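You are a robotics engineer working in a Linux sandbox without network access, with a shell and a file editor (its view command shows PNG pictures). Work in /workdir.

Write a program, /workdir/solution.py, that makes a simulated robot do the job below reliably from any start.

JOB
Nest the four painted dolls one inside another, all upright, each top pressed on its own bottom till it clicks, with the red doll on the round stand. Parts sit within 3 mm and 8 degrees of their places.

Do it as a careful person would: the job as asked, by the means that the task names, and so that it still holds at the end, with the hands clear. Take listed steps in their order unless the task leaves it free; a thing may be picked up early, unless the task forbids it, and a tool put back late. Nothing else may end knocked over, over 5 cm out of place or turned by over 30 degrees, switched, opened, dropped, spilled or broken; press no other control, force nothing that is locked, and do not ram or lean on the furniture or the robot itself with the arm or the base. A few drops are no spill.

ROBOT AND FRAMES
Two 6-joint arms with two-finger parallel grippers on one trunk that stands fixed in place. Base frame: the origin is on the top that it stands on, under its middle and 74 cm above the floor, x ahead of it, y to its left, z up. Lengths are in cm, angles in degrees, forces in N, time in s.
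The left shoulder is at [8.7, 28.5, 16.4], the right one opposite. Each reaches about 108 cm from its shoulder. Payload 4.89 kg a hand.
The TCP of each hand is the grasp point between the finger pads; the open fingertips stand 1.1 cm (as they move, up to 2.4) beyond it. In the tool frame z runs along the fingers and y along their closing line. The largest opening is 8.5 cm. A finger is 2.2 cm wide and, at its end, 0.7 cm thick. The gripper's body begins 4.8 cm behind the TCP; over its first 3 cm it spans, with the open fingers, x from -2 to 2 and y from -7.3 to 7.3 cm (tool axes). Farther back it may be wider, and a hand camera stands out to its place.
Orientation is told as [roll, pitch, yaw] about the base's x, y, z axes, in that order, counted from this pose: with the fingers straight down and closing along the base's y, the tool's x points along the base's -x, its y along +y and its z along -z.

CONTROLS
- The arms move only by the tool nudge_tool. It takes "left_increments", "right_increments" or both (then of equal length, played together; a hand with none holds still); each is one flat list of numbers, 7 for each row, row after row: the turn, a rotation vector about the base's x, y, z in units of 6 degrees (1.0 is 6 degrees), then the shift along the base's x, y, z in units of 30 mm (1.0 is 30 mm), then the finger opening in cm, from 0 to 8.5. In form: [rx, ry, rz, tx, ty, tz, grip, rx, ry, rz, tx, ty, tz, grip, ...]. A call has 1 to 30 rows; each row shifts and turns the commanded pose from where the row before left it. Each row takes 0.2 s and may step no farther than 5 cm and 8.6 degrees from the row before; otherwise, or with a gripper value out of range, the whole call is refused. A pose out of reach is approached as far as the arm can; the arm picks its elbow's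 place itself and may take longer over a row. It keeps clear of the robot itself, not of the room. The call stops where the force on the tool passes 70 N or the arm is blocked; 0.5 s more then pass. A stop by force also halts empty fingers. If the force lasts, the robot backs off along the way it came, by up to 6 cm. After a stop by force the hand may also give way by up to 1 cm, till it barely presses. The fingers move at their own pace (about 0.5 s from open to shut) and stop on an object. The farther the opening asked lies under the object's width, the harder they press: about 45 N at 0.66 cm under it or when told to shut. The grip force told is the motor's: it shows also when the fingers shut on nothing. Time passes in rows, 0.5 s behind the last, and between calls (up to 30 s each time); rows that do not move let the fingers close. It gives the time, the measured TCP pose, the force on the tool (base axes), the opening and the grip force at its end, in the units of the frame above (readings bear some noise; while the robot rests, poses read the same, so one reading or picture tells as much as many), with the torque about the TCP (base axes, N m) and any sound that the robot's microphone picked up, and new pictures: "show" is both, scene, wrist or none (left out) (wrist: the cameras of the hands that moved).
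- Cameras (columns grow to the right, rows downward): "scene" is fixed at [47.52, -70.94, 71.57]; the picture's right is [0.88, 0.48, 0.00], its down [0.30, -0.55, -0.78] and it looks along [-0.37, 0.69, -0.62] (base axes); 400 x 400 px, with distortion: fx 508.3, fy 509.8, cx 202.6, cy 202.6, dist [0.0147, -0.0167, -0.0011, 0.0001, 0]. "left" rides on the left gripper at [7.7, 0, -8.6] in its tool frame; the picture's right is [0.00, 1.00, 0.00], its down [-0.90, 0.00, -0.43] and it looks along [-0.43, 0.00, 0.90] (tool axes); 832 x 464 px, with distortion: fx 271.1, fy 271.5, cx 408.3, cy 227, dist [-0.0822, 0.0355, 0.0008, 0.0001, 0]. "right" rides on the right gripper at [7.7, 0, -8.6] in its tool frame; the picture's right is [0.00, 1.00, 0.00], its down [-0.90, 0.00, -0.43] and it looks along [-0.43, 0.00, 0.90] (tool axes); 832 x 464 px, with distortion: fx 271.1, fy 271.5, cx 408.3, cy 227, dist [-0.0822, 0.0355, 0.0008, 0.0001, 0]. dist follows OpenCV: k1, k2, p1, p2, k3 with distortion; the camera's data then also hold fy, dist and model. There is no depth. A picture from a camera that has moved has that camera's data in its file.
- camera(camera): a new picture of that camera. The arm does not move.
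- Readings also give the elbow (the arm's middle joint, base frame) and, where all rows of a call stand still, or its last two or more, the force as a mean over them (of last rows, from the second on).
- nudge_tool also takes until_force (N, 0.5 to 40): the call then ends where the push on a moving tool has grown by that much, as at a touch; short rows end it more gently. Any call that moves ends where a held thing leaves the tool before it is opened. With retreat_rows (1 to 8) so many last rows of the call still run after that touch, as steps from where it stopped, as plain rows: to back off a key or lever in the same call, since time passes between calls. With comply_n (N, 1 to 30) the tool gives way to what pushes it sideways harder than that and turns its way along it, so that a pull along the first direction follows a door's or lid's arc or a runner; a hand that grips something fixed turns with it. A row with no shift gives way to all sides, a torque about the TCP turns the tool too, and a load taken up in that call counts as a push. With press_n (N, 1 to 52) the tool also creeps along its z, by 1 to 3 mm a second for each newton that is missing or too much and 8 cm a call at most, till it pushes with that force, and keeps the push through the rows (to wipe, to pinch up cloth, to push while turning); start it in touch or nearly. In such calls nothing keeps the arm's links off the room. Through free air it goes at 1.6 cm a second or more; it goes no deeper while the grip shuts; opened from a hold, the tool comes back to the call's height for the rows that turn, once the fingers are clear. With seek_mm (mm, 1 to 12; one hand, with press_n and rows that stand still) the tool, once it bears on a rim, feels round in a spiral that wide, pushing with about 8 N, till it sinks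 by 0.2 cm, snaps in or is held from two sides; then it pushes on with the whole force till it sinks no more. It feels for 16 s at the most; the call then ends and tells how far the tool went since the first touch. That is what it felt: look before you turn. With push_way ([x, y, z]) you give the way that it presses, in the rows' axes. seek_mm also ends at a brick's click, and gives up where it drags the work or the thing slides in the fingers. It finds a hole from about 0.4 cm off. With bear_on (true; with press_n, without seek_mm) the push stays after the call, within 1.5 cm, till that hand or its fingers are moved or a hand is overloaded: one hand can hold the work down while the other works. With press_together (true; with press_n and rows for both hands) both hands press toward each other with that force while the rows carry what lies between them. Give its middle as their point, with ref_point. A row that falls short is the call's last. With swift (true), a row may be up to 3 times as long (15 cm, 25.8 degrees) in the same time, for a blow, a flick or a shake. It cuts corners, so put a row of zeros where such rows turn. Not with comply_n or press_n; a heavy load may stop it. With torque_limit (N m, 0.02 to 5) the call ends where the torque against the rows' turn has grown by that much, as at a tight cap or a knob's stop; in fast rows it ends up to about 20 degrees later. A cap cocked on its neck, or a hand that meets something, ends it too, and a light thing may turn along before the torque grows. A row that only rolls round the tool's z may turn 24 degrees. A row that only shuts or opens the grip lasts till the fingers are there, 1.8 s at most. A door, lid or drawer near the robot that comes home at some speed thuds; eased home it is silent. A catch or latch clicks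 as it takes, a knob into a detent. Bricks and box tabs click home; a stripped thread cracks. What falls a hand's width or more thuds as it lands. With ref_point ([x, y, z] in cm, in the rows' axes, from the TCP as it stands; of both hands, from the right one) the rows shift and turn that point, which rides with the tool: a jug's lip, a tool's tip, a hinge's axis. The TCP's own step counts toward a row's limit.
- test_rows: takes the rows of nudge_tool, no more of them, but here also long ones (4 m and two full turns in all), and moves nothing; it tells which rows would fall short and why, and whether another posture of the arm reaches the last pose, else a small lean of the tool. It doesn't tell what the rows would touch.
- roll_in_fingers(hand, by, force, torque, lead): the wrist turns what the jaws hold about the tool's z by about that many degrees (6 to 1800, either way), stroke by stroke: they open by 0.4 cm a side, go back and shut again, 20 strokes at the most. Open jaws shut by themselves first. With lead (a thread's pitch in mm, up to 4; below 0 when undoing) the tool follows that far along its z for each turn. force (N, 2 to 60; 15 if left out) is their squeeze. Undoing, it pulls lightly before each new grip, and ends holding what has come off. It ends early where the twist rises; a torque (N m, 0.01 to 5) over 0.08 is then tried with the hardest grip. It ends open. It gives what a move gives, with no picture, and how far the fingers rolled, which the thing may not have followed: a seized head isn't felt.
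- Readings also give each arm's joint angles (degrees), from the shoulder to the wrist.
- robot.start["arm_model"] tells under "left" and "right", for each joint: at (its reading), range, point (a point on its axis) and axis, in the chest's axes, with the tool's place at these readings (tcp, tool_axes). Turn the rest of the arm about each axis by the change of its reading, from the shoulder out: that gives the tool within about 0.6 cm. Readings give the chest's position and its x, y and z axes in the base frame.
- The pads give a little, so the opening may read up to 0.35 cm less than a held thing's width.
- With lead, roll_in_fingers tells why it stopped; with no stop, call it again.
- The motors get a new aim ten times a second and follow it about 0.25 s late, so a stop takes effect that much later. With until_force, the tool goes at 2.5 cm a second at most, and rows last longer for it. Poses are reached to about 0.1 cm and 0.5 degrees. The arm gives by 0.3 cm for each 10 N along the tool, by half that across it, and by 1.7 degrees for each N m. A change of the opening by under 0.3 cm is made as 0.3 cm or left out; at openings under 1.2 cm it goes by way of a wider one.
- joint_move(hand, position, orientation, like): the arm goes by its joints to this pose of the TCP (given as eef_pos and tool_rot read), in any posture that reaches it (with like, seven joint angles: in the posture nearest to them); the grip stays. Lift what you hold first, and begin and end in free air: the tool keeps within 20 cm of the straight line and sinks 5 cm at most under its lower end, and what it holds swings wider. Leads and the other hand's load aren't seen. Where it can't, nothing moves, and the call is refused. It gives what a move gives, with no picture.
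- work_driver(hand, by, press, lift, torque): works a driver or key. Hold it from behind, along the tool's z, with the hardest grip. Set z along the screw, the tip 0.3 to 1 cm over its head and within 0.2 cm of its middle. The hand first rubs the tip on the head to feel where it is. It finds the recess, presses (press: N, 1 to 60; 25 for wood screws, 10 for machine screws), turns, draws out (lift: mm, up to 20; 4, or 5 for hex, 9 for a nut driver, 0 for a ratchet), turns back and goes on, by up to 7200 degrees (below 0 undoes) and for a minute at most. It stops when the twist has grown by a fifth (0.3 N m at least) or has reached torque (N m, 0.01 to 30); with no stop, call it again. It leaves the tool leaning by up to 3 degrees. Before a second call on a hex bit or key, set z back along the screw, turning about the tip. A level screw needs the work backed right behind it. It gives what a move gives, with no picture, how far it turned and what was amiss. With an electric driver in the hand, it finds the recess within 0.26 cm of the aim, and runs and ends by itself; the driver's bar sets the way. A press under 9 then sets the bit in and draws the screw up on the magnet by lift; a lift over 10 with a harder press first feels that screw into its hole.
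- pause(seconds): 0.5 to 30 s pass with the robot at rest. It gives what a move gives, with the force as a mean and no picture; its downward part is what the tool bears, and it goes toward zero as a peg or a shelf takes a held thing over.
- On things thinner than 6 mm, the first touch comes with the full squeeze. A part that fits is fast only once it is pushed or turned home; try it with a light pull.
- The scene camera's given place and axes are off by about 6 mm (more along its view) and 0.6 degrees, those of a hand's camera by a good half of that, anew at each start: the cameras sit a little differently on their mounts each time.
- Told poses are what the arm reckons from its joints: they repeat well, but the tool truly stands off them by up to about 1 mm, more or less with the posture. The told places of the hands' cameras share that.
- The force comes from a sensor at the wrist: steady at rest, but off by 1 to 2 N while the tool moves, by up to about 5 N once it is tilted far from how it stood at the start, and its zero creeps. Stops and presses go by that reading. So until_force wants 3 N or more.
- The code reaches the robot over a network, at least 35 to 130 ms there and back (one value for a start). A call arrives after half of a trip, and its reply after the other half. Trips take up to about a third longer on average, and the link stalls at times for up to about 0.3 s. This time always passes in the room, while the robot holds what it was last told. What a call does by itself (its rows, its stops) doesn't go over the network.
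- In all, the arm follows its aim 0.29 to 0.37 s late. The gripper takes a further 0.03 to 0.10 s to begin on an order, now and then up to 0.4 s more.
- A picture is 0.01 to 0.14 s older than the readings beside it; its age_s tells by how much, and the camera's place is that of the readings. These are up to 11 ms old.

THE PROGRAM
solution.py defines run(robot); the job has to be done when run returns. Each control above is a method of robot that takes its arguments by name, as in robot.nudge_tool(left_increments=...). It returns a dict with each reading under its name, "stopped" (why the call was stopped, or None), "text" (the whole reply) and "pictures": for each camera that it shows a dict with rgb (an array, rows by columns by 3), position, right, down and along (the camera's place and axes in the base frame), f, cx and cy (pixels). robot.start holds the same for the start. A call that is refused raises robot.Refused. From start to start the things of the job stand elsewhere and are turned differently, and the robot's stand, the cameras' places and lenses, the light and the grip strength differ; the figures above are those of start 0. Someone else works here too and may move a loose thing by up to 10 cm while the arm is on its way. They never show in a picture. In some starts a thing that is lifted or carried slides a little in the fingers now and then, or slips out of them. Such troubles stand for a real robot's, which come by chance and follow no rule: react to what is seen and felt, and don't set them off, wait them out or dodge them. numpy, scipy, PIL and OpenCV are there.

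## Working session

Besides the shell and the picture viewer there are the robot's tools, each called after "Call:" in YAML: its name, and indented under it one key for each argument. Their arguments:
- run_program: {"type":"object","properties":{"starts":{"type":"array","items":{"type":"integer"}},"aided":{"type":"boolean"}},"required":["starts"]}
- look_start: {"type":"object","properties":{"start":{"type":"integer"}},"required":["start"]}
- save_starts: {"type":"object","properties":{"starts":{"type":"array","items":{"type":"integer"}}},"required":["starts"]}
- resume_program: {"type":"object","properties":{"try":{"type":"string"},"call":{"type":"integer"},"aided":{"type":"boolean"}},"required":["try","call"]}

Start 0 reads:
clock: 0.0
left_eef_pos: [67.99, 40.63, 27.29]
left_tool_rot: [0.0, 0.0, 0.0]
left_force: [0.0, 0.0, 0.0]
left_wrist_torque: [0.0, 0.0, 0.0]
left_opening: 8.53
left_gripper_force: 0.1
left_joint angles: [-11.2, 16.1, 0.0, 82.3, 98.4, 90.0, -11.2]
left_elbow: [17.7, 43.59, 57.19]
right_eef_pos: [60.47, -6.29, 28.19]
right_tool_rot: [0.0, 0.0, 0.0]
right_force: [0.0, 0.0, 0.0]
right_wrist_torque: [0.0, 0.0, 0.0]
right_opening: 8.53
right_gripper_force: 0.0
right_joint angles: [21.4, 20.2, 0.0, 75.4, 95.7, 90.0, 21.3]
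right_elbow: [19.41, -35.99, 56.3]
chest position: [-0.01, 0.01, 16.39]
chest axes: [[1.0, 0.0, 0.0], [0.0, 1.0, 0.0], [0.0, 0.0, 1.0]]
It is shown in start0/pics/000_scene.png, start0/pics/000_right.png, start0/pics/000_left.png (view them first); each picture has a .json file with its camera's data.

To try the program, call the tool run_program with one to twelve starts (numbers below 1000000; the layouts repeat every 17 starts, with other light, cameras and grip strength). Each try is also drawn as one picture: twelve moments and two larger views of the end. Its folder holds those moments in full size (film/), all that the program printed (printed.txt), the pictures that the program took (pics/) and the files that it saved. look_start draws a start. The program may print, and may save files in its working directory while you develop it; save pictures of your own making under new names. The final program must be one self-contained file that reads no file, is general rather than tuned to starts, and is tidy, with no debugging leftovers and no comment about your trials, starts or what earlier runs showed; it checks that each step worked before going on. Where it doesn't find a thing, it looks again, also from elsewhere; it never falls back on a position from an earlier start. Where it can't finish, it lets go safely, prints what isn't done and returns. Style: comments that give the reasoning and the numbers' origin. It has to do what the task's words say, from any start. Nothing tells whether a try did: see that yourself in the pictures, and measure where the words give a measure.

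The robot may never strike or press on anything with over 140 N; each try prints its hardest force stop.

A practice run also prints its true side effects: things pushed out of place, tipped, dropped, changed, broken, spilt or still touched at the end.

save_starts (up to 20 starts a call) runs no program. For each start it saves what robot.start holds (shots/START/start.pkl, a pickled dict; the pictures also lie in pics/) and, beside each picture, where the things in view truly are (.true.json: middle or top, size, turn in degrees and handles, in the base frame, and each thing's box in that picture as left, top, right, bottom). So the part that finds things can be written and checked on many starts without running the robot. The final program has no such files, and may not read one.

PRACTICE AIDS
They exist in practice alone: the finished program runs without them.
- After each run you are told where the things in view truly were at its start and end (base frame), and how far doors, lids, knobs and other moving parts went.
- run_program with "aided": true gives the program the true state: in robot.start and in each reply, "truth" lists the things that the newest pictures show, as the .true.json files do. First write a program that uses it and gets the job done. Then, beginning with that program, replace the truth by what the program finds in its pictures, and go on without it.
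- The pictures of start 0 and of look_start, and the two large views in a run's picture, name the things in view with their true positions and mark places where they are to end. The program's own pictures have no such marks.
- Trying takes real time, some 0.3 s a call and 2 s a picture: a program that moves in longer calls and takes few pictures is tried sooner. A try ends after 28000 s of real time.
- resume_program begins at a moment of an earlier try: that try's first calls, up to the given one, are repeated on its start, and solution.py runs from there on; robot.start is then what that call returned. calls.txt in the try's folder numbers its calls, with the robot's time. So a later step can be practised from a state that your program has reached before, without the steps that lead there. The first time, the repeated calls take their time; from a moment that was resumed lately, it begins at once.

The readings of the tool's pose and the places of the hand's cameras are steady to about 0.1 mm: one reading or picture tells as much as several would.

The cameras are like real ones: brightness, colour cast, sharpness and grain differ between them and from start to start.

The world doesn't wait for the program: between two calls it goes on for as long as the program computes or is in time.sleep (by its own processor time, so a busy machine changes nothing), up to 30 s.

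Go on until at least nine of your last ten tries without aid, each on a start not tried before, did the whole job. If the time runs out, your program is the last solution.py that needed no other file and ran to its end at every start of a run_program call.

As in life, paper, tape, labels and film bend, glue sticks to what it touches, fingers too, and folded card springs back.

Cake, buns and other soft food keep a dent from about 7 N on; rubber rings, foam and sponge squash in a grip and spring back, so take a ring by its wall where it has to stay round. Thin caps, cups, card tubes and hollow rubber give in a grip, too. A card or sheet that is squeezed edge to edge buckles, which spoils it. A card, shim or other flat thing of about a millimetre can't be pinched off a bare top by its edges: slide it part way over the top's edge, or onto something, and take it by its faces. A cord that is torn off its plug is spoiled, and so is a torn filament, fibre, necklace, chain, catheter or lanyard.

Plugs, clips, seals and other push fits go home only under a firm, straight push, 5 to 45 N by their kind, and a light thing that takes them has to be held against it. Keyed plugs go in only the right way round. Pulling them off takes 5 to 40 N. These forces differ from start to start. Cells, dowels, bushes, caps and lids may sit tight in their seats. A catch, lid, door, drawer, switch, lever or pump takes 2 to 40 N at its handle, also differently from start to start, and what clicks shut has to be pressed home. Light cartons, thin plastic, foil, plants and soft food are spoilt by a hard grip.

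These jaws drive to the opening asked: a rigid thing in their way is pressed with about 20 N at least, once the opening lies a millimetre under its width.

```bash
cd /workdir; ls -laR . | head -50; cat start0/pics/*.json; nproc; free -g; python3 -c "import cv2, numpy, scipy; print(cv2.__version__, numpy.__version__, scipy.__version__)"
```

```text
.:
total 16
drwxr-xr-x  4 agent agent 4096 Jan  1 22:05 .
drwxr-xr-x 22 root  root  4096 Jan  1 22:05 ..
drwxr-xr-x  2 agent agent 4096 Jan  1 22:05 pics
drwxr-xr-x  3 agent agent 4096 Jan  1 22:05 start0

./pics:
total 8
drwxr-xr-x 2 agent agent 4096 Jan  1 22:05 .
drwxr-xr-x 4 agent agent 4096 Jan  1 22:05 ..

./start0:
total 12
drwxr-xr-x 3 agent agent 4096 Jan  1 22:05 .
drwxr-xr-x 4 agent agent 4096 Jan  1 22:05 ..
drwxr-xr-x 2 agent agent 4096 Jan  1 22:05 pics

./start0/pics:
total 1324
drwxr-xr-x 2 agent agent   4096 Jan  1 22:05 .
drwxr-xr-x 3 agent agent   4096 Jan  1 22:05 ..
-rw-r--r-- 1 agent agent    272 Jan  1  1970 000_left.json
-rw-r--r-- 1 agent agent 532528 Jan  1  1970 000_left.png
-rw-r--r-- 1 agent agent    269 Jan  1  1970 000_right.json
-rw-r--r-- 1 agent agent 549469 Jan  1  1970 000_right.png
-rw-r--r-- 1 agent agent    273 Jan  1  1970 000_scene.json
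-rw-r--r-- 1 agent agent 245073 Jan  1  1970 000_scene.png
{"position": [60.39, 40.68, 35.86], "right": [0.0005, 1.0, -0.0008], "down": [0.9025, -0.0001, 0.4305], "along": [0.4305, -0.0009, -0.9025], "f": 271.1, "cx": 408.3, "cy": 227.0, "fy": 271.5, "dist": [-0.0822, 0.0355, 0.0008, 0.0001, 0], "model": "radial", "age_s": 0.104}{"position": [52.7, -6.29, 36.84], "right": [-0.0004, 1.0, 0.0002], "down": [0.9021, 0.0003, 0.4315], "along": [0.4315, 0.0004, -0.9021], "f": 271.1, "cx": 408.3, "cy": 227.0, "fy": 271.5, "dist": [-0.0822, 0.0355, 0.0008, 0.0001, 0], "model": "radial", "age_s": 0.073}{"position": [47.52, -70.94, 71.57], "right": [0.8786, 0.4776, 0.0], "down": [0.298, -0.5482, -0.7815], "along": [-0.3732, 0.6866, -0.6239], "f": 508.3, "cx": 202.6, "cy": 202.6, "fy": 509.8, "dist": [0.0147, -0.0167, -0.0011, 0.0001, 0], "model": "radial", "age_s": 0.093}2
               total        used        free      shared  buff/cache   available
Mem:               3           0           3           0           0           3
Swap:              0           0           0
4.12.0 2.3.5 1.16.1
```

View /workdir/start0/pics/000_scene.png

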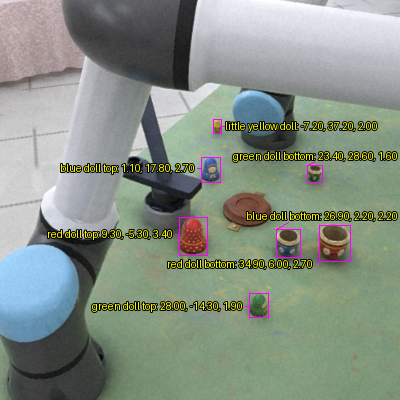

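View /workdir/start0/pics/000_right.png

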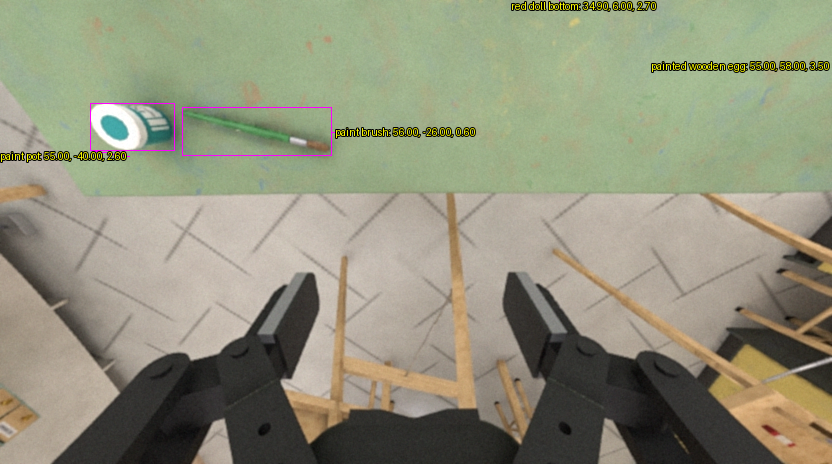

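View /workdir/start0/pics/000_left.png

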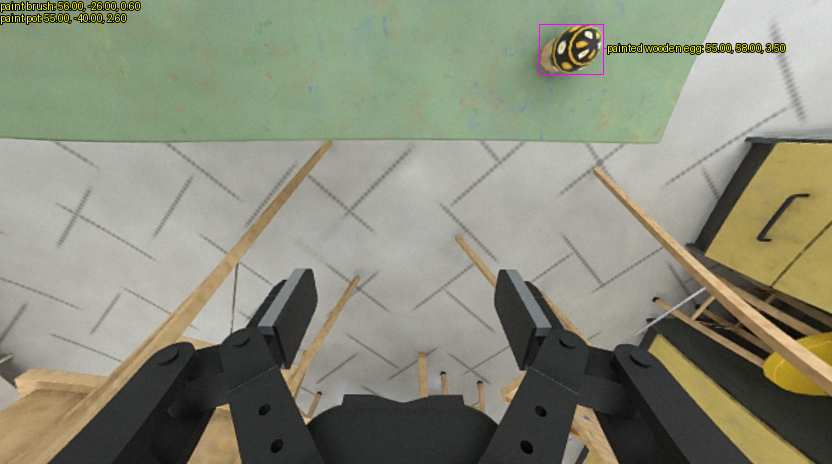

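Call:
save_starts:
  starts: [0,1,2,3,4,5,6,7,8,9,10,11,12,13,14,15,16]

```text
shots/0: start.pkl, pics/000_scene.true.json, pics/000_right.true.json, pics/000_left.true.json
shots/1: start.pkl, pics/000_scene.true.json, pics/000_right.true.json, pics/000_left.true.json
shots/2: start.pkl, pics/000_scene.true.json, pics/000_right.true.json, pics/000_left.true.json
shots/3: start.pkl, pics/000_scene.true.json, pics/000_right.true.json, pics/000_left.true.json
shots/4: start.pkl, pics/000_scene.true.json, pics/000_right.true.json, pics/000_left.true.json
shots/5: start.pkl, pics/000_scene.true.json, pics/000_right.true.json, pics/000_left.true.json
shots/6: start.pkl, pics/000_scene.true.json, pics/000_right.true.json, pics/000_left.true.json
shots/7: start.pkl, pics/000_scene.true.json, pics/000_right.true.json, pics/000_left.true.json
shots/8: start.pkl, pics/000_scene.true.json, pics/000_right.true.json, pics/000_left.true.json
shots/9: start.pkl, pics/000_scene.true.json, pics/000_right.true.json, pics/000_left.true.json
shots/10: start.pkl, pics/000_scene.true.json, pics/000_right.true.json, pics/000_left.true.json
shots/11: start.pkl, pics/000_scene.true.json, pics/000_right.true.json, pics/000_left.true.json
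shots/12: start.pkl, pics/000_scene.true.json, pics/000_right.true.json, pics/000_left.true.json
shots/13: start.pkl, pics/000_scene.true.json, pics/000_right.true.json, pics/000_left.true.json
shots/14: start.pkl, pics/000_scene.true.json, pics/000_right.true.json, pics/000_left.true.json
shots/15: start.pkl, pics/000_scene.true.json, pics/000_right.true.json, pics/000_left.true.json
shots/16: start.pkl, pics/000_scene.true.json, pics/000_right.true.json, pics/000_left.true.json
```

```bash
cd /workdir; ls -R shots/0; cat shots/0/pics/*.true.json; python3 -c "
import pickle, pprint
d=pickle.load(open('shots/0/start.pkl','rb'))
for k,v in d.items():
    if k=='pictures':
        for c,p in v.items():
            print(c,{a:(b if a!='rgb' else b.shape) for a,b in p.items()})
    else:
        print(k, repr(v))
"
```

```text
shots/0:
pics
start.pkl

shots/0/pics:
000_left.json
000_left.png
000_left.true.json
000_right.json
000_right.png
000_right.true.json
000_scene.json
000_scene.png
000_scene.true.json
{"time_s": 0.0, "things": [{"name": "red doll bottom", "centre": [34.9, 6.0, 2.7], "size": [5.8, 5.8, 5.5], "yaw": -97.0, "tilt": 0, "foot_top_z": [0.0, 5.5]}, {"name": "blue doll bottom", "centre": [26.9, 2.2, 2.2], "size": [4.6, 4.6, 4.4], "yaw": 79.0, "tilt": 0, "foot_top_z": [0.0, 4.4]}, {"name": "green doll bottom", "centre": [23.4, 28.6, 1.6], "size": [3.3, 3.3, 3.3], "yaw": 115.0, "tilt": 0, "foot_top_z": [0.0, 3.3]}, {"name": "little yellow doll", "centre": [-7.2, 37.2, 2.0], "size": [2.1, 2.1, 4.0], "yaw": 125.0, "tilt": 0, "foot_top_z": [0.0, 4.0]}, {"name": "green doll top", "centre": [28.0, -14.3, 1.9], "size": [3.3, 3.3, 3.8], "yaw": 82.0, "tilt": 0, "foot_top_z": [0.0, 3.8]}, {"name": "blue doll top", "centre": [1.1, 17.8, 2.7], "size": [4.6, 4.6, 5.3], "yaw":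 45.0, "tilt": 0, "foot_top_z": [0.0, 5.3]}, {"name": "red doll top", "centre": [9.3, -5.3, 3.4], "size": [5.8, 5.8, 6.8], "yaw": 163.0, "tilt": 0, "foot_top_z": [0.0, 6.8]}, {"name": "painted wooden egg", "centre": [55.0, 58.0, 3.5], "size": [4.0, 4.0, 7.0], "yaw": -90.0, "tilt": 0, "foot_top_z": [0.0, 7.0], "box": [539, 24, 603, 74]}, {"name": "paint brush", "centre": [56.0, -26.0, 0.6], "size": [1.1, 19.0, 1.2], "yaw": -15.0, "tilt": 0, "foot_top_z": [0.0, 1.2], "box": [-1162, -225, -152, 64]}, {"name": "paint pot", "centre": [55.0, -40.0, 2.6], "size": [4.8, 4.8, 5.2], "yaw": -90.0, "tilt": 0, "foot_top_z": [0.0, 5.2], "box": [-1138, -186, -980, -92]}]}{"time_s": 0.0, "things": [{"name": "red doll bottom", "centre": [34.9, 6.0, 2.7], "size": [5.8, 5.8, 5.5], "yaw": -97.0, "tilt": 0, "foot_top_z": [0.0, 5.5], "box": [511, -168, 607, -65]}, {"name": "blue doll bottom", "centre": [26.9, 2.2, 2.2], "size": [4.6, 4.6, 4.4], "yaw": 79.0, "tilt": 0, "foot_top_z": [0.0, 4.4]}, {"name": "green doll bottom", "centre": [23.4, 28.6, 1.6], "size": [3.3, 3.3, 3.3], "yaw": 115.0, "tilt": 0, "foot_top_z": [0.0, 3.3]}, {"name": "little yellow doll", "centre": [-7.2, 37.2, 2.0], "size": [2.1, 2.1, 4.0], "yaw": 125.0, "tilt": 0, "foot_top_z": [0.0, 4.0]}, {"name": "green doll top", "centre": [28.0, -14.3, 1.9], "size": [3.3, 3.3, 3.8], "yaw": 82.0, "tilt": 0, "foot_top_z": [0.0, 3.8]}, {"name": "blue doll top", "centre": [1.1, 17.8, 2.7], "size": [4.6, 4.6, 5.3], "yaw": 45.0, "tilt": 0, "foot_top_z": [0.0, 5.3]}, {"name": "red doll top", "centre": [9.3, -5.3, 3.4], "size": [5.8, 5.8, 6.8], "yaw": 163.0, "tilt": 0, "foot_top_z": [0.0, 6.8]}, {"name": "painted wooden egg", "centre": [55.0, 58.0, 3.5], "size": [4.0, 4.0, 7.0], "yaw": -90.0, "tilt": 0, "foot_top_z": [0.0, 7.0], "box": [968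, 5, 1500, 127]}, {"name": "paint brush", "centre": [56.0, -26.0, 0.6], "size": [1.1, 19.0, 1.2], "yaw": -15.0, "tilt": 0, "foot_top_z": [0.0, 1.2], "box": [182, 107, 331, 155]}, {"name": "paint pot", "centre": [55.0, -40.0, 2.6], "size": [4.8, 4.8, 5.2], "yaw": -90.0, "tilt": 0, "foot_top_z": [0.0, 5.2], "box": [90, 103, 174, 150]}]}{"time_s": 0.0, "things": [{"name": "red doll bottom", "centre": [34.9, 6.0, 2.7], "size": [5.8, 5.8, 5.5], "yaw": -97.0, "tilt": 0, "foot_top_z": [0.0, 5.5], "box": [319, 225, 350, 261]}, {"name": "blue doll bottom", "centre": [26.9, 2.2, 2.2], "size": [4.6, 4.6, 4.4], "yaw": 79.0, "tilt": 0, "foot_top_z": [0.0, 4.4], "box": [276, 229, 300, 257]}, {"name": "green doll bottom", "centre": [23.4, 28.6, 1.6], "size": [3.3, 3.3, 3.3], "yaw": 115.0, "tilt": 0, "foot_top_z": [0.0, 3.3], "box": [307, 165, 322, 182]}, {"name": "little yellow doll", "centre": [-7.2, 37.2, 2.0], "size": [2.1, 2.1, 4.0], "yaw": 125.0, "tilt": 0, "foot_top_z": [0.0, 4.0], "box": [213, 119, 221, 133]}, {"name": "green doll top", "centre": [28.0, -14.3, 1.9], "size": [3.3, 3.3, 3.8], "yaw": 82.0, "tilt": 0, "foot_top_z": [0.0, 3.8], "box": [249, 293, 268, 317]}, {"name": "blue doll top", "centre": [1.1, 17.8, 2.7], "size": [4.6, 4.6, 5.3], "yaw": 45.0, "tilt": 0, "foot_top_z": [0.0, 5.3], "box": [201, 157, 220, 182]}, {"name": "red doll top", "centre": [9.3, -5.3, 3.4], "size": [5.8, 5.8, 6.8], "yaw": 163.0, "tilt": 0, "foot_top_z": [0.0, 6.8], "box": [179, 217, 207, 255]}, {"name": "painted wooden egg", "centre": [55.0, 58.0, 3.5], "size": [4.0, 4.0, 7.0], "yaw": -90.0, "tilt": 0, "foot_top_z": [0.0, 7.0]}, {"name": "paint brush", "centre": [56.0, -26.0, 0.6], "size": [1.1, 19.0, 1.2], "yaw": -15.0, "tilt": 0, "foot_top_z": [0.0, 1.2]}, {"name": "paint pot", "centre": [55.0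, -40.0, 2.6], "size": [4.8, 4.8, 5.2], "yaw": -90.0, "tilt": 0, "foot_top_z": [0.0, 5.2]}]}stopped None
text 'clock: 0.0\nleft_eef_pos: [67.99, 40.63, 27.29]\nleft_tool_rot: [0.0, 0.0, 0.0]\nleft_force: [0.0, 0.0, 0.0]\nleft_wrist_torque: [0.0, 0.0, 0.0]\nleft_opening: 8.53\nleft_gripper_force: 0.1\nleft_joint angles: [-11.2, 16.1, 0.0, 82.3, 98.4, 90.0, -11.2]\nleft_elbow: [17.7, 43.59, 57.19]\nright_eef_pos: [60.47, -6.29, 28.19]\nright_tool_rot: [0.0, 0.0, 0.0]\nright_force: [0.0, 0.0, 0.0]\nright_wrist_torque: [0.0, 0.0, 0.0]\nright_opening: 8.53\nright_gripper_force: 0.0\nright_joint angles: [21.4, 20.2, 0.0, 75.4, 95.7, 90.0, 21.3]\nright_elbow: [19.41, -35.99, 56.3]\nchest position: [-0.01, 0.01, 16.39]\nchest axes: [[1.0, 0.0, 0.0], [0.0, 1.0, 0.0], [0.0, 0.0, 1.0]]'
clock 0.0
left_eef_pos [67.99, 40.63, 27.29]
left_tool_rot [0.0, 0.0, 0.0]
left_force [0.0, 0.0, 0.0]
left_wrist_torque [0.0, 0.0, 0.0]
left_opening 8.53
left_gripper_force 0.1
left_joint angles [-11.2, 16.1, 0.0, 82.3, 98.4, 90.0, -11.2]
left_elbow [17.7, 43.59, 57.19]
right_eef_pos [60.47, -6.29, 28.19]
right_tool_rot [0.0, 0.0, 0.0]
right_force [0.0, 0.0, 0.0]
right_wrist_torque [0.0, 0.0, 0.0]
right_opening 8.53
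right_gripper_force 0.0
right_joint angles [21.4, 20.2, 0.0, 75.4, 95.7, 90.0, 21.3]
right_elbow [19.41, -35.99, 56.3]
chest position [-0.01, 0.01, 16.39]
chest axes [[1.0, 0.0, 0.0], [0.0, 1.0, 0.0], [0.0, 0.0, 1.0]]
scene {'position': array([ 47.52, -70.94,  71.57]), 'right': array([0.8786, 0.4776, 0.    ]), 'down': array([ 0.298 , -0.5482, -0.7815]), 'along': array([-0.3732,  0.6866, -0.6239]), 'f': 508.3, 'cx': 202.6, 'cy': 202.6, 'fy': 509.8, 'dist': array([ 0.0147, -0.0167, -0.0011,  0.0001,  0.    ]), 'model': 'radial', 'age_s': 0.093, 'rgb': (400, 400, 3)}
right {'position': array([52.7 , -6.29, 36.84]), 'right': array([-4.e-04,  1.e+00,  2.e-04]), 'down': array([9.021e-01, 3.000e-04, 4.315e-01]), 'along': array([ 4.315e-01,  4.000e-04, -9.021e-01]), 'f': 271.1, 'cx': 408.3, 'cy': 227.0, 'fy': 271.5, 'dist': array([-0.0822,  0.0355,  0.0008,  0.0001,  0.    ]), 'model': 'radial', 'age_s': 0.073, 'rgb': (464, 832, 3)}
left {'position': array([60.39, 40.68, 35.86]), 'right': array([ 5.e-04,  1.e+00, -8.e-04]), 'down': array([ 9.025e-01, -1.000e-04,  4.305e-01]), 'along': array([ 4.305e-01, -9.000e-04, -9.025e-01]), 'f': 271.1, 'cx': 408.3, 'cy': 227.0, 'fy': 271.5, 'dist': array([-0.0822,  0.0355,  0.0008,  0.0001,  0.    ]), 'model': 'radial', 'age_s': 0.104, 'rgb': (464, 832, 3)}
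arm_model {'left': {'at': [-11.23, 16.09, 0.0, 82.31, 98.37, 89.97, -11.24], 'range': [[-170.0, 170.0], [-95.0, 112.0], [0.0, 0.0], [2.0, 164.0], [-66.0, 273.0], [-170.0, 170.0], [-175.0, 175.0]], 'point': [[6.0, 42.0, 0.0], [8.69, 28.46, 0.0], [8.69, 28.46, 0.0], [17.69, 43.61, 40.84], [55.73, 51.16, 35.11], [58.2, 38.71, 35.11], [68.01, 40.65, 25.1]], 'axis': [[0.0, 0.0, -1.0], [-0.1948, 0.9808, 0.0], [0.0, 0.0, 0.0], [-0.1948, 0.9808, 0.0], [0.1948, -0.9808, 0.0], [0.9808, 0.1948, -0.0006], [0.0005, 0.0006, 1.0]], 'slides': [False, False, False, False, False, False, False], 'tcp': [68.0, 40.64, 10.9], 'tool_axes': [[-1.0, 0.0002, 0.0005], [0.0002, 1.0, -0.0006], [-0.0005, -0.0006, -1.0]]}, 'right': {'at': [21.37, 20.25, 0.0, 75.44, 95.74, 89.98, 21.32], 'range': [[-170.0, 170.0], [-95.0, 112.0], [0.0, 0.0], [2.0, 164.0], [-66.0, 273.0], [-170.0, 170.0], [-175.0, 175.0]], 'point': [[6.0, -42.0, 0.0], [0.97, -29.15, 0.0], [0.97, -29.15, 0.0], [19.44, -35.99, 39.88], [55.77, -21.78, 35.99], [51.14, -9.95, 35.99], [60.46, -6.3, 26.0]], 'axis': [[0.0, 0.0, 1.0], [-0.3643, 0.9313, 0.0], [0.0, 0.0, 0.0], [-0.3643, 0.9313, 0.0], [0.3643, -0.9313, 0.0], [-0.9313, -0.3643, -0.0008], [0.0006, 0.0006, -1.0]], 'slides': [False, False, False, False, False, False, False], 'tcp': [60.47, -6.29, 11.79], 'tool_axes': [[-1.0, -0.0007, -0.0006], [-0.0007, 1.0, 0.0006], [0.0006, 0.0006, -1.0]]}}
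```

```bash
cd /workdir; python3 -c "
import pickle, cv2, numpy as np
ims=[]
for s in range(17):
    d=pickle.load(open(f'shots/{s}/start.pkl','rb'))
    im=d['pictures']['scene']['rgb'][:,:,::-1].copy()
    cv2.putText(im,str(s),(5,20),0,0.7,(0,0,255),2)
    ims.append(im)
    print(s, im.shape, d['pictures']['scene']['position'], d['pictures']['scene']['along'], d['left_eef_pos'], d['left_tool_rot'], d['right_eef_pos'], d['right_tool_rot'], d['chest position'])
ims+= [np.zeros_like(ims[0])]*1
cv2.imwrite('/tmp/m1.png',np.vstack([np.hstack(ims[i*3:i*3+3]) for i in range(3)]))
cv2.imwrite('/tmp/m2.png',np.vstack([np.hstack(ims[9+i*3:9+i*3+3]) for i in range(3)]))
"
```

```text
0 (400, 400, 3) [ 47.52 -70.94  71.57] [-0.3732  0.6866 -0.6239] [67.99, 40.63, 27.29] [0.0, 0.0, 0.0] [60.47, -6.29, 28.19] [0.0, 0.0, 0.0] [-0.01, 0.01, 16.39]
1 (400, 400, 3) [ 44.96 -68.69  61.73] [-0.1289  0.7954 -0.5922] [56.03, 35.68, 25.8] [0.0, 0.0, 0.0] [60.78, -19.91, 33.09] [0.0, 0.0, 0.0] [0.01, -0.01, 16.41]
2 (400, 400, 3) [103.4  -71.29  82.66] [-0.5742  0.6263 -0.5272] [51.54, 54.57, 34.27] [0.0, 0.0, -0.1] [47.38, 2.83, 29.17] [0.0, 0.0, 0.0] [-0.01, -0.0, 16.41]
3 (400, 400, 3) [110.65  66.68 102.12] [-0.5896 -0.4431 -0.6753] [54.08, 51.49, 24.74] [0.1, 0.0, 0.0] [55.57, -7.73, 33.46] [0.1, 0.0, 0.0] [-0.03, -0.02, 16.4]
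4 (400, 400, 3) [118.45  40.26 106.57] [-0.7144 -0.2366 -0.6585] [56.41, 44.86, 31.09] [0.0, -0.1, 0.1] [55.29, -9.38, 31.28] [0.0, 0.1, 0.1] [0.01, -0.02, 16.42]
5 (400, 400, 3) [91.51 17.47 80.44] [-0.6799 -0.1976 -0.7061] [59.06, 31.17, 32.49] [-0.1, 0.0, 0.0] [64.03, -19.02, 24.02] [0.0, 0.0, -0.1] [0.01, 0.0, 16.41]
6 (400, 400, 3) [72.89 23.45 91.94] [-0.5691 -0.0726 -0.8191] [50.06, 44.07, 28.85] [0.0, 0.0, 0.0] [55.48, -8.33, 26.86] [0.1, 0.0, 0.0] [0.01, -0.01, 16.41]
7 (400, 400, 3) [37.62 72.56 63.58] [-0.0972 -0.7998 -0.5923] [55.82, 5.68, 32.38] [0.0, 0.0, 0.0] [50.27, -43.09, 26.43] [0.1, 0.0, 0.2] [0.02, 0.01, 16.4]
8 (400, 400, 3) [128.49  -0.19  96.18] [-0.7663  0.1109 -0.6329] [60.75, 39.71, 31.24] [0.0, 0.0, 0.0] [55.57, -7.36, 34.68] [0.1, 0.0, 0.0] [0.01, -0.02, 16.39]
9 (400, 400, 3) [84.06 -6.89 82.96] [-0.6674  0.1288 -0.7335] [60.24, 20.38, 27.36] [0.0, 0.0, 0.0] [52.26, -20.45, 33.52] [0.0, 0.0, -0.1] [0.03, -0.0, 16.41]
10 (400, 400, 3) [93.59 34.76 81.12] [-0.7296 -0.1665 -0.6633] [54.21, 53.18, 32.84] [0.0, 0.0, 0.0] [47.36, -3.19, 34.83] [0.0, -0.1, 0.0] [-0.03, 0.0, 16.41]
11 (400, 400, 3) [94.11 33.29 71.73] [-0.7723 -0.1765 -0.6103] [43.18, 50.3, 24.47] [0.0, 0.0, 0.0] [56.12, -2.05, 31.0] [0.1, -0.2, 0.0] [0.01, -0.0, 16.4]
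12 (400, 400, 3) [59.34 62.42 91.45] [-0.297  -0.5833 -0.756 ] [66.93, 43.5, 30.07] [0.0, 0.0, 0.0] [55.81, -5.78, 24.44] [0.1, 0.0, -0.1] [-0.0, -0.0, 16.41]
13 (400, 400, 3) [94.89  7.66 73.42] [-0.7392 -0.0883 -0.6677] [59.95, 27.45, 24.36] [0.0, 0.0, -0.1] [54.68, -23.33, 28.88] [0.0, 0.0, 0.0] [0.02, -0.0, 16.4]
14 (400, 400, 3) [92.41 10.15 75.97] [-0.7746  0.0401 -0.6312] [54.27, 35.81, 34.9] [0.0, 0.0, -0.1] [54.82, -11.79, 29.9] [0.1, -0.1, -0.1] [-0.02, 0.01, 16.39]
15 (400, 400, 3) [94.84 12.17 77.36] [-0.7306  0.0574 -0.6803] [55.14, 43.55, 30.11] [0.1, 0.0, 0.1] [62.56, -10.76, 24.24] [0.0, 0.0, 0.0] [0.01, -0.0, 16.41]
16 (400, 400, 3) [32.48 78.94 63.97] [-0.0448 -0.8498 -0.5251] [58.43, 27.65, 33.45] [0.0, 0.0, 0.0] [53.95, -24.59, 33.45] [0.0, 0.1, 0.0] [-0.01, 0.0, 16.41]
```

View /tmp/m1.png

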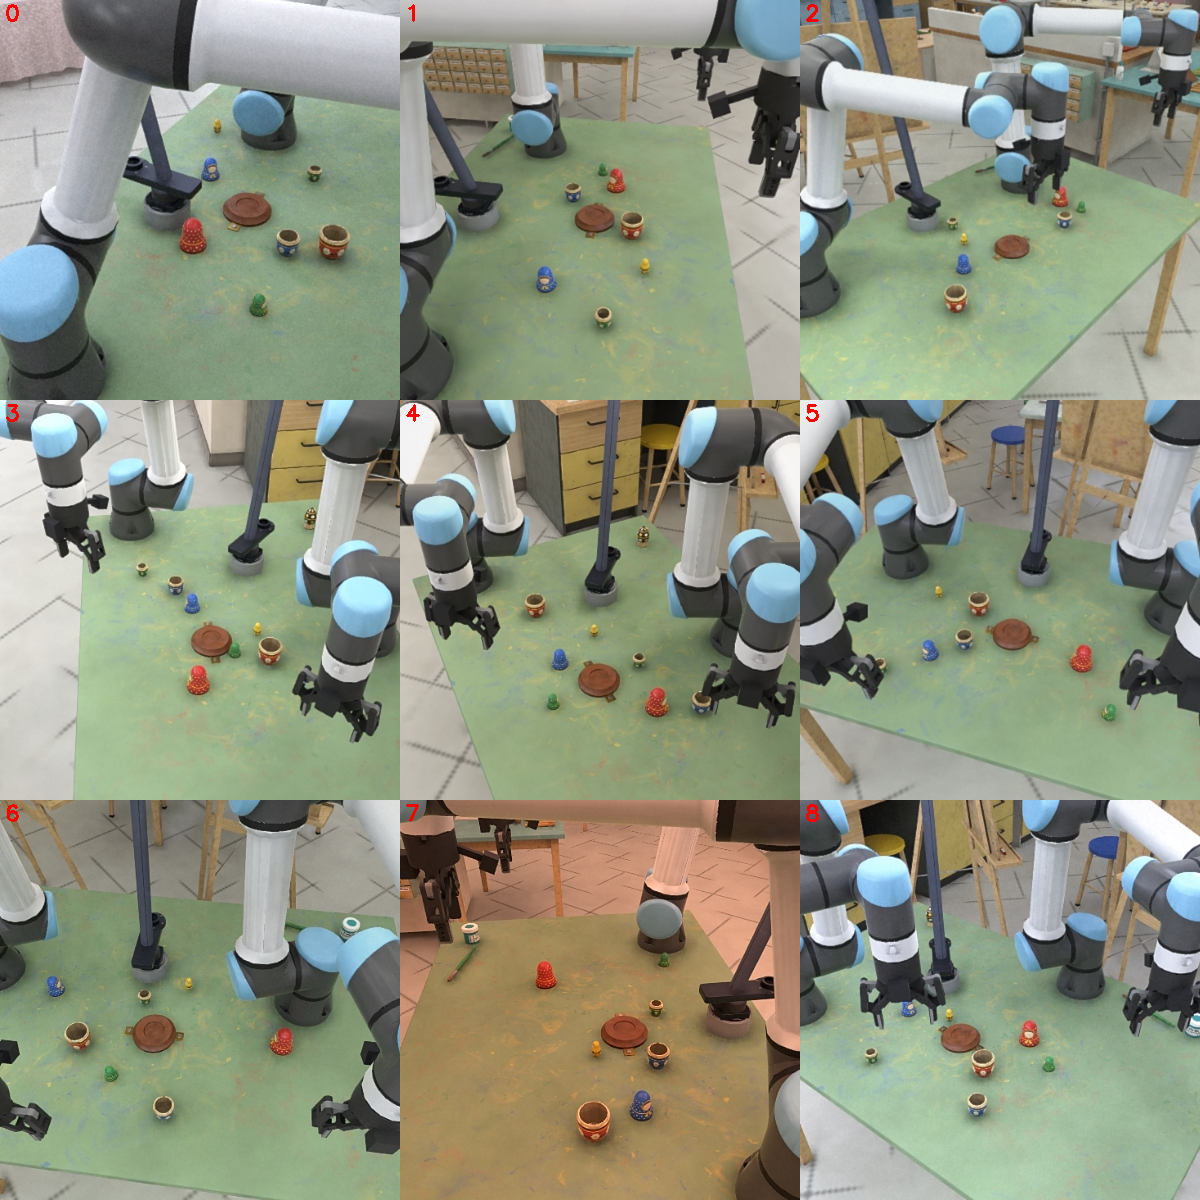

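View /tmp/m2.png

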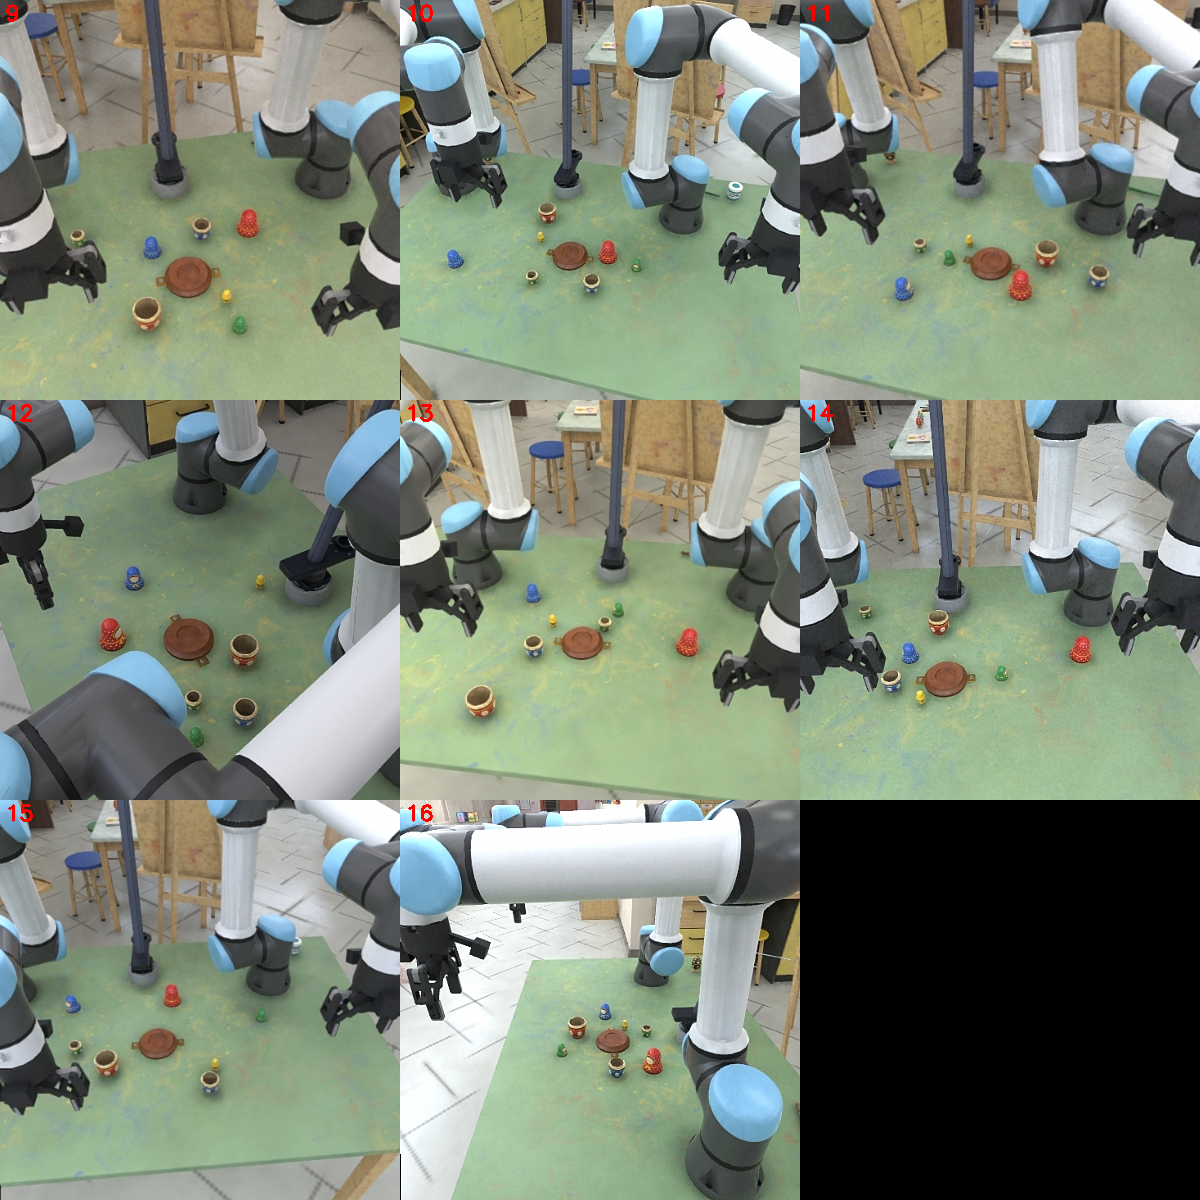

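```bash
cd /workdir; python3 -c "
import json
for s in range(17):
    print('---',s)
    seen={}
    for c in ['scene','left','right']:
        for t in json.load(open(f'shots/{s}/pics/000_{c}.true.json'))['things']:
            seen.setdefault(t['name'],t)
    for n,t in seen.items():
        print('  ',n,t['centre'],t['size'],t['yaw'],t['tilt'], {k:v for k,v in t.items() if k not in ('name','centre','size','yaw','tilt','box','foot_top_z')} or '')
"
```

```text
--- 0
   red doll bottom [34.9, 6.0, 2.7] [5.8, 5.8, 5.5] -97.0 0 
   blue doll bottom [26.9, 2.2, 2.2] [4.6, 4.6, 4.4] 79.0 0 
   green doll bottom [23.4, 28.6, 1.6] [3.3, 3.3, 3.3] 115.0 0 
   little yellow doll [-7.2, 37.2, 2.0] [2.1, 2.1, 4.0] 125.0 0 
   green doll top [28.0, -14.3, 1.9] [3.3, 3.3, 3.8] 82.0 0 
   blue doll top [1.1, 17.8, 2.7] [4.6, 4.6, 5.3] 45.0 0 
   red doll top [9.3, -5.3, 3.4] [5.8, 5.8, 6.8] 163.0 0 
   painted wooden egg [55.0, 58.0, 3.5] [4.0, 4.0, 7.0] -90.0 0 
   paint brush [56.0, -26.0, 0.6] [1.1, 19.0, 1.2] -15.0 0 
   paint pot [55.0, -40.0, 2.6] [4.8, 4.8, 5.2] -90.0 0 
--- 1
   red doll bottom [40.8, 0.6, 2.7] [5.8, 5.8, 5.5] 121.0 0 
   blue doll bottom [22.7, 13.3, 2.2] [4.6, 4.6, 4.4] 142.0 0 
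   green doll bottom [38.0, -26.5, 1.6] [3.3, 3.3, 3.3] 85.0 0 
   little yellow doll [45.0, -11.6, 2.0] [2.1, 2.1, 4.0] -88.0 0 
   green doll top [28.9, 28.5, 1.9] [3.3, 3.3, 3.8] 100.0 0 
   blue doll top [24.1, -18.9, 2.7] [4.6, 4.6, 5.3] 10.0 0 
   red doll top [34.2, 20.9, 3.4] [5.8, 5.8, 6.8] -33.0 0 
--- 2
   red doll bottom [36.9, -18.3, 2.7] [5.8, 5.8, 5.5] -26.0 0 
   blue doll bottom [34.9, 30.6, 2.2] [4.6, 4.6, 4.4] 7.0 0 
   green doll bottom [9.2, 5.0, 1.6] [3.3, 3.3, 3.3] 1.0 0 
   little yellow doll [18.3, 1.5, 2.0] [2.1, 2.1, 4.0] -16.0 0 
   green doll top [33.8, 42.0, 1.9] [3.3, 3.3, 3.8] -133.0 0 
   blue doll top [27.2, -6.9, 2.7] [4.6, 4.6, 5.3] -94.0 0 
   red doll top [25.5, 41.1, 3.4] [5.8, 5.8, 6.8] -7.0 0 
--- 3
   red doll bottom [28.2, 25.4, 2.7] [5.8, 5.8, 5.5] 23.0 0 
   blue doll bottom [22.2, -9.9, 2.2] [4.6, 4.6, 4.4] 64.0 0 
   green doll bottom [22.1, -22.9, 1.6] [3.3, 3.3, 3.3] 37.0 0 
   little yellow doll [22.5, 18.2, 2.0] [2.1, 2.1, 4.0] -18.0 0 
   green doll top [31.9, 17.4, 1.9] [3.3, 3.3, 3.8] 10.0 0 
   blue doll top [25.1, -1.7, 2.7] [4.6, 4.6, 5.3] 36.0 0 
   red doll top [45.9, 16.3, 3.4] [5.8, 5.8, 6.8] 41.0 0 
   paint pot [38.9, 74.2, 2.6] [4.8, 4.8, 5.2] 45.0 0 
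   paint brush [28.3, 65.1, 0.6] [1.1, 19.0, 1.2] 120.0 0 
--- 4
   red doll bottom [13.4, -15.7, 2.7] [5.8, 5.8, 5.5] -62.0 0 
   blue doll bottom [32.8, 36.8, 2.2] [4.6, 4.6, 4.4] -170.0 0 
   green doll bottom [23.6, 18.5, 1.6] [3.3, 3.3, 3.3] 180.0 0 
   little yellow doll [16.7, 3.6, 2.0] [2.1, 2.1, 4.0] 153.0 0 
   green doll top [43.0, 2.0, 1.9] [3.3, 3.3, 3.8] -146.0 0 
   blue doll top [29.9, -1.4, 2.7] [4.6, 4.6, 5.3] -113.0 0 
   red doll top [35.8, 26.5, 3.4] [5.8, 5.8, 6.8] 171.0 0 
   paint pot [38.9, 74.2, 2.6] [4.8, 4.8, 5.2] 45.0 0 
--- 5
   red doll bottom [19.5, -11.6, 2.7] [5.8, 5.8, 5.5] -12.0 0 
   blue doll bottom [32.6, -11.1, 2.2] [4.6, 4.6, 4.4] -109.0 0 
   green doll bottom [46.1, -28.5, 1.6] [3.3, 3.3, 3.3] -81.0 0 
   little yellow doll [16.9, -25.4, 2.0] [2.1, 2.1, 4.0] -65.0 0 
   green doll top [42.4, 27.8, 1.9] [3.3, 3.3, 3.8] 19.0 0 
   blue doll top [38.1, -18.8, 2.7] [4.6, 4.6, 5.3] 70.0 0 
   red doll top [29.8, 19.6, 3.4] [5.8, 5.8, 6.8] -13.0 0 
--- 6
   red doll bottom [25.3, -12.4, 2.7] [5.8, 5.8, 5.5] 63.0 0 
   blue doll bottom [40.2, 11.2, 2.2] [4.6, 4.6, 4.4] -147.0 0 
   green doll bottom [10.9, 0.7, 1.6] [3.3, 3.3, 3.3] -34.0 0 
   little yellow doll [5.1, 11.5, 2.0] [2.1, 2.1, 4.0] 53.0 0 
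   green doll top [33.0, -2.9, 1.9] [3.3, 3.3, 3.8] -24.0 0 
   blue doll top [10.5, -23.7, 2.7] [4.6, 4.6, 5.3] 179.0 0 
   red doll top [19.7, 36.7, 3.4] [5.8, 5.8, 6.8] -1.0 0 
--- 7
   red doll bottom [34.3, 26.1, 2.7] [5.8, 5.8, 5.5] -29.0 0 
   blue doll bottom [19.2, 10.6, 2.2] [4.6, 4.6, 4.4] 68.0 0 
   green doll bottom [15.7, -6.4, 1.6] [3.3, 3.3, 3.3] -98.0 0 
   little yellow doll [31.7, 6.4, 2.0] [2.1, 2.1, 4.0] 106.0 0 
   green doll top [8.3, -28.9, 1.9] [3.3, 3.3, 3.8] -49.0 0 
   blue doll top [24.9, 22.6, 2.7] [4.6, 4.6, 5.3] -151.0 0 
   red doll top [42.2, -23.2, 3.4] [5.8, 5.8, 6.8] -12.0 0 
   paint pot [65.0, -50.0, 2.6] [4.8, 4.8, 5.2] -90.0 0 
   paint brush [66.0, -36.0, 0.6] [1.1, 19.0, 1.2] -15.0 0 
--- 8
   red doll bottom [38.1, 8.0, 2.7] [5.8, 5.8, 5.5] -127.0 0 
   blue doll bottom [50.5, 5.2, 2.2] [4.6, 4.6, 4.4] -75.0 0 
   green doll bottom [29.9, -20.2, 1.6] [3.3, 3.3, 3.3] 16.0 0 
   little yellow doll [16.7, 0.7, 2.0] [2.1, 2.1, 4.0] 16.0 0 
   green doll top [39.1, 24.8, 1.9] [3.3, 3.3, 3.8] -27.0 0 
   blue doll top [11.5, -10.8, 2.7] [4.6, 4.6, 5.3] 123.0 0 
   red doll top [28.3, 21.7, 3.4] [5.8, 5.8, 6.8] 73.0 0 
--- 9
   red doll bottom [39.7, -10.0, 2.7] [5.8, 5.8, 5.5] 98.0 0 
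   blue doll bottom [19.0, 5.3, 2.2] [4.6, 4.6, 4.4] 11.0 0 
   green doll bottom [15.4, -24.6, 1.6] [3.3, 3.3, 3.3] -170.0 0 
   little yellow doll [38.0, 7.2, 2.0] [2.1, 2.1, 4.0] 142.0 0 
   green doll top [44.7, 8.5, 1.9] [3.3, 3.3, 3.8] -75.0 0 
   blue doll top [21.7, -7.3, 2.7] [4.6, 4.6, 5.3] -52.0 0 
   red doll top [19.2, 17.1, 3.4] [5.8, 5.8, 6.8] -164.0 0 
--- 10
   red doll bottom [16.6, -2.0, 2.7] [5.8, 5.8, 5.5] -7.0 0 
   blue doll bottom [40.4, 19.4, 2.2] [4.6, 4.6, 4.4] 106.0 0 
   green doll bottom [41.8, 2.3, 1.6] [3.3, 3.3, 3.3] -162.0 0 
   little yellow doll [26.6, -0.9, 2.0] [2.1, 2.1, 4.0] 51.0 0 
   green doll top [30.4, 30.5, 1.9] [3.3, 3.3, 3.8] 84.0 0 
   blue doll top [40.7, -22.8, 2.7] [4.6, 4.6, 5.3] 13.0 0 
   red doll top [28.3, 21.4, 3.4] [5.8, 5.8, 6.8] -54.0 0 
--- 11
   red doll bottom [26.7, 28.7, 2.7] [5.8, 5.8, 5.5] -139.0 0 
   blue doll bottom [31.0, 41.8, 2.2] [4.6, 4.6, 4.4] -89.0 0 
   green doll bottom [29.7, -4.7, 1.6] [3.3, 3.3, 3.3] 60.0 0 
   little yellow doll [25.3, 7.6, 2.0] [2.1, 2.1, 4.0] 143.0 0 
   green doll top [31.8, 4.1, 1.9] [3.3, 3.3, 3.8] 16.0 0 
   blue doll top [44.0, -3.0, 2.7] [4.6, 4.6, 5.3] -171.0 0 
   red doll top [37.4, 24.0, 3.4] [5.8, 5.8, 6.8] -123.0 0 
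--- 12
   red doll bottom [22.8, 9.8, 2.7] [5.8, 5.8, 5.5] -94.0 0 
   blue doll bottom [29.6, 21.7, 2.2] [4.6, 4.6, 4.4] -98.0 0 
   green doll bottom [36.8, 14.6, 1.6] [3.3, 3.3, 3.3] 37.0 0 
   little yellow doll [9.1, -6.0, 2.0] [2.1, 2.1, 4.0] -52.0 0 
   green doll top [39.8, 21.2, 1.9] [3.3, 3.3, 3.8] -72.0 0 
   blue doll top [34.4, -20.6, 2.7] [4.6, 4.6, 5.3] 166.0 0 
   red doll top [44.9, -7.4, 3.4] [5.8, 5.8, 6.8] -143.0 0 
--- 13
   red doll bottom [52.2, -23.6, 2.7] [5.8, 5.8, 5.5] 154.0 0 
   blue doll bottom [35.0, -16.4, 2.2] [4.6, 4.6, 4.4] 143.0 0 
   green doll bottom [24.6, 0.2, 1.6] [3.3, 3.3, 3.3] -63.0 0 
   little yellow doll [24.9, -13.9, 2.0] [2.1, 2.1, 4.0] -56.0 0 
   green doll top [18.1, 3.3, 1.9] [3.3, 3.3, 3.8] 14.0 0 
   blue doll top [14.5, -22.1, 2.7] [4.6, 4.6, 5.3] -80.0 0 
   red doll top [29.0, 21.9, 3.4] [5.8, 5.8, 6.8] -63.0 0 
--- 14
   red doll bottom [12.4, -2.8, 2.7] [5.8, 5.8, 5.5] 27.0 0 
   blue doll bottom [32.2, -12.7, 2.2] [4.6, 4.6, 4.4] 172.0 0 
   green doll bottom [5.3, -25.0, 1.6] [3.3, 3.3, 3.3] 170.0 0 
   little yellow doll [36.9, -5.4, 2.0] [2.1, 2.1, 4.0] -110.0 0 
   green doll top [30.2, 14.1, 1.9] [3.3, 3.3, 3.8] 156.0 0 
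   blue doll top [22.6, -9.9, 2.7] [4.6, 4.6, 5.3] 4.0 0 
   red doll top [24.4, 35.7, 3.4] [5.8, 5.8, 6.8] -139.0 0 
--- 15
   red doll bottom [38.4, -7.8, 2.7] [5.8, 5.8, 5.5] 125.0 0 
   blue doll bottom [46.1, 18.2, 2.2] [4.6, 4.6, 4.4] 163.0 0 
   green doll bottom [31.4, -17.2, 1.6] [3.3, 3.3, 3.3] -117.0 0 
   little yellow doll [40.2, 20.2, 2.0] [2.1, 2.1, 4.0] 135.0 0 
   green doll top [23.1, 36.1, 1.9] [3.3, 3.3, 3.8] -152.0 0 
   blue doll top [13.8, -21.3, 2.7] [4.6, 4.6, 5.3] 54.0 0 
   red doll top [13.1, 9.5, 3.4] [5.8, 5.8, 6.8] -107.0 0 
--- 16
   red doll bottom [36.6, -4.2, 2.7] [5.8, 5.8, 5.5] -14.0 0 
   blue doll bottom [25.5, 14.0, 2.2] [4.6, 4.6, 4.4] 27.0 0 
   green doll bottom [14.4, -2.9, 1.6] [3.3, 3.3, 3.3] -146.0 0 
   little yellow doll [21.1, -6.3, 2.0] [2.1, 2.1, 4.0] 141.0 0 
   green doll top [41.2, 4.6, 1.9] [3.3, 3.3, 3.8] -129.0 0 
   blue doll top [27.1, -14.4, 2.7] [4.6, 4.6, 5.3] 148.0 0 
   red doll top [15.0, 12.0, 3.4] [5.8, 5.8, 6.8] 134.0 0 
```

```bash
mkdir -p /workdir/dev && cd /workdir && cat > solution.py <<'EOF'
import numpy as np, pickle, time
from scipy.spatial.transform import Rotation as Rot
R0=np.diag([-1.,1,-1])
def rot_of(rpy): return Rot.from_euler('xyz',rpy,degrees=True).as_matrix()
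class H:
    def __init__(s,robot): s.r=robot; s.last=robot.start; s.log=[]
    def pose(s,h): return np.array(s.last[h+'_eef_pos'],float), rot_of(s.last[h+'_tool_rot'])
    def rows(s,h,p,R,g):
        p0,Ra=s.pose(h)
        rv=np.degrees(Rot.from_matrix(R@Ra.T).as_rotvec()); d=np.array(p)-p0
        n=int(max(1,np.ceil(np.linalg.norm(d)/4.5),np.ceil(np.linalg.norm(rv)/8)))
        return [list(rv/n/6)+list(d/n/3)+[g]]*n
    def go(s,h,p,rpy,g=8.5,**k):
        rows=s.rows(h,p,rot_of(rpy),g)
        for i in range(0,len(rows),30):
            s.last=s.r.nudge_tool(**{h+'_increments':[float(x) for r in rows[i:i+30] for x in r]},**k)
        print('go',h,np.round(p,2),rpy,'->',s.last[h+'_eef_pos'],s.last[h+'_tool_rot'],s.last['stopped'],s.last[h+'_joint angles'],s.last['clock'])
    def pic(s,c,tag):
        o=s.r.camera(camera=c); s.log.append((tag,c,o)); return o
def run(robot):
    h=H(robot)
    print(robot.start['truth'])
    T={t['name']:t for t in (robot.start['truth']['things'] if isinstance(robot.start['truth'],dict) else robot.start['truth'])}
    print(dir(robot))
    h.go('right',[45,-10,30],[0,0,0]); print(h.last['text'])
    o=h.pic('right','over'); print({k:v for k,v in o.items() if k!='pictures'})
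    print(robot.test_rows(right_increments=[0,0,0,-10,0,0,8.5, 0,0,0,-3,3,-6,8.5]))
    h.go('right',[32,0,30],[0,0,0]); h.pic('right','over')
    h.go('right',[32,0,20],[0,0,0]); h.pic('right','over')
    for n in ['red doll bottom','blue doll top','blue doll bottom','red doll top','little yellow doll','green doll top']:
        c=T[n]['centre']; top=T[n]['foot_top_z'][1]
        h.go('right',[c[0],c[1],14],[0,0,0])
        h.go('right',[c[0],c[1],top+2],[0,0,0]); h.pic('right',n)
        h.go('right',[c[0],c[1],top+2],[0,0,90]); h.pic('right',n)
        h.go('right',[c[0],c[1],14],[0,0,0])
    h.go('right',[32,3,7],[0,0,0]); h.pic('right','stand')
    pickle.dump(h.log,open('log.pkl','wb'))
EOF
```

```text
(no output)
```

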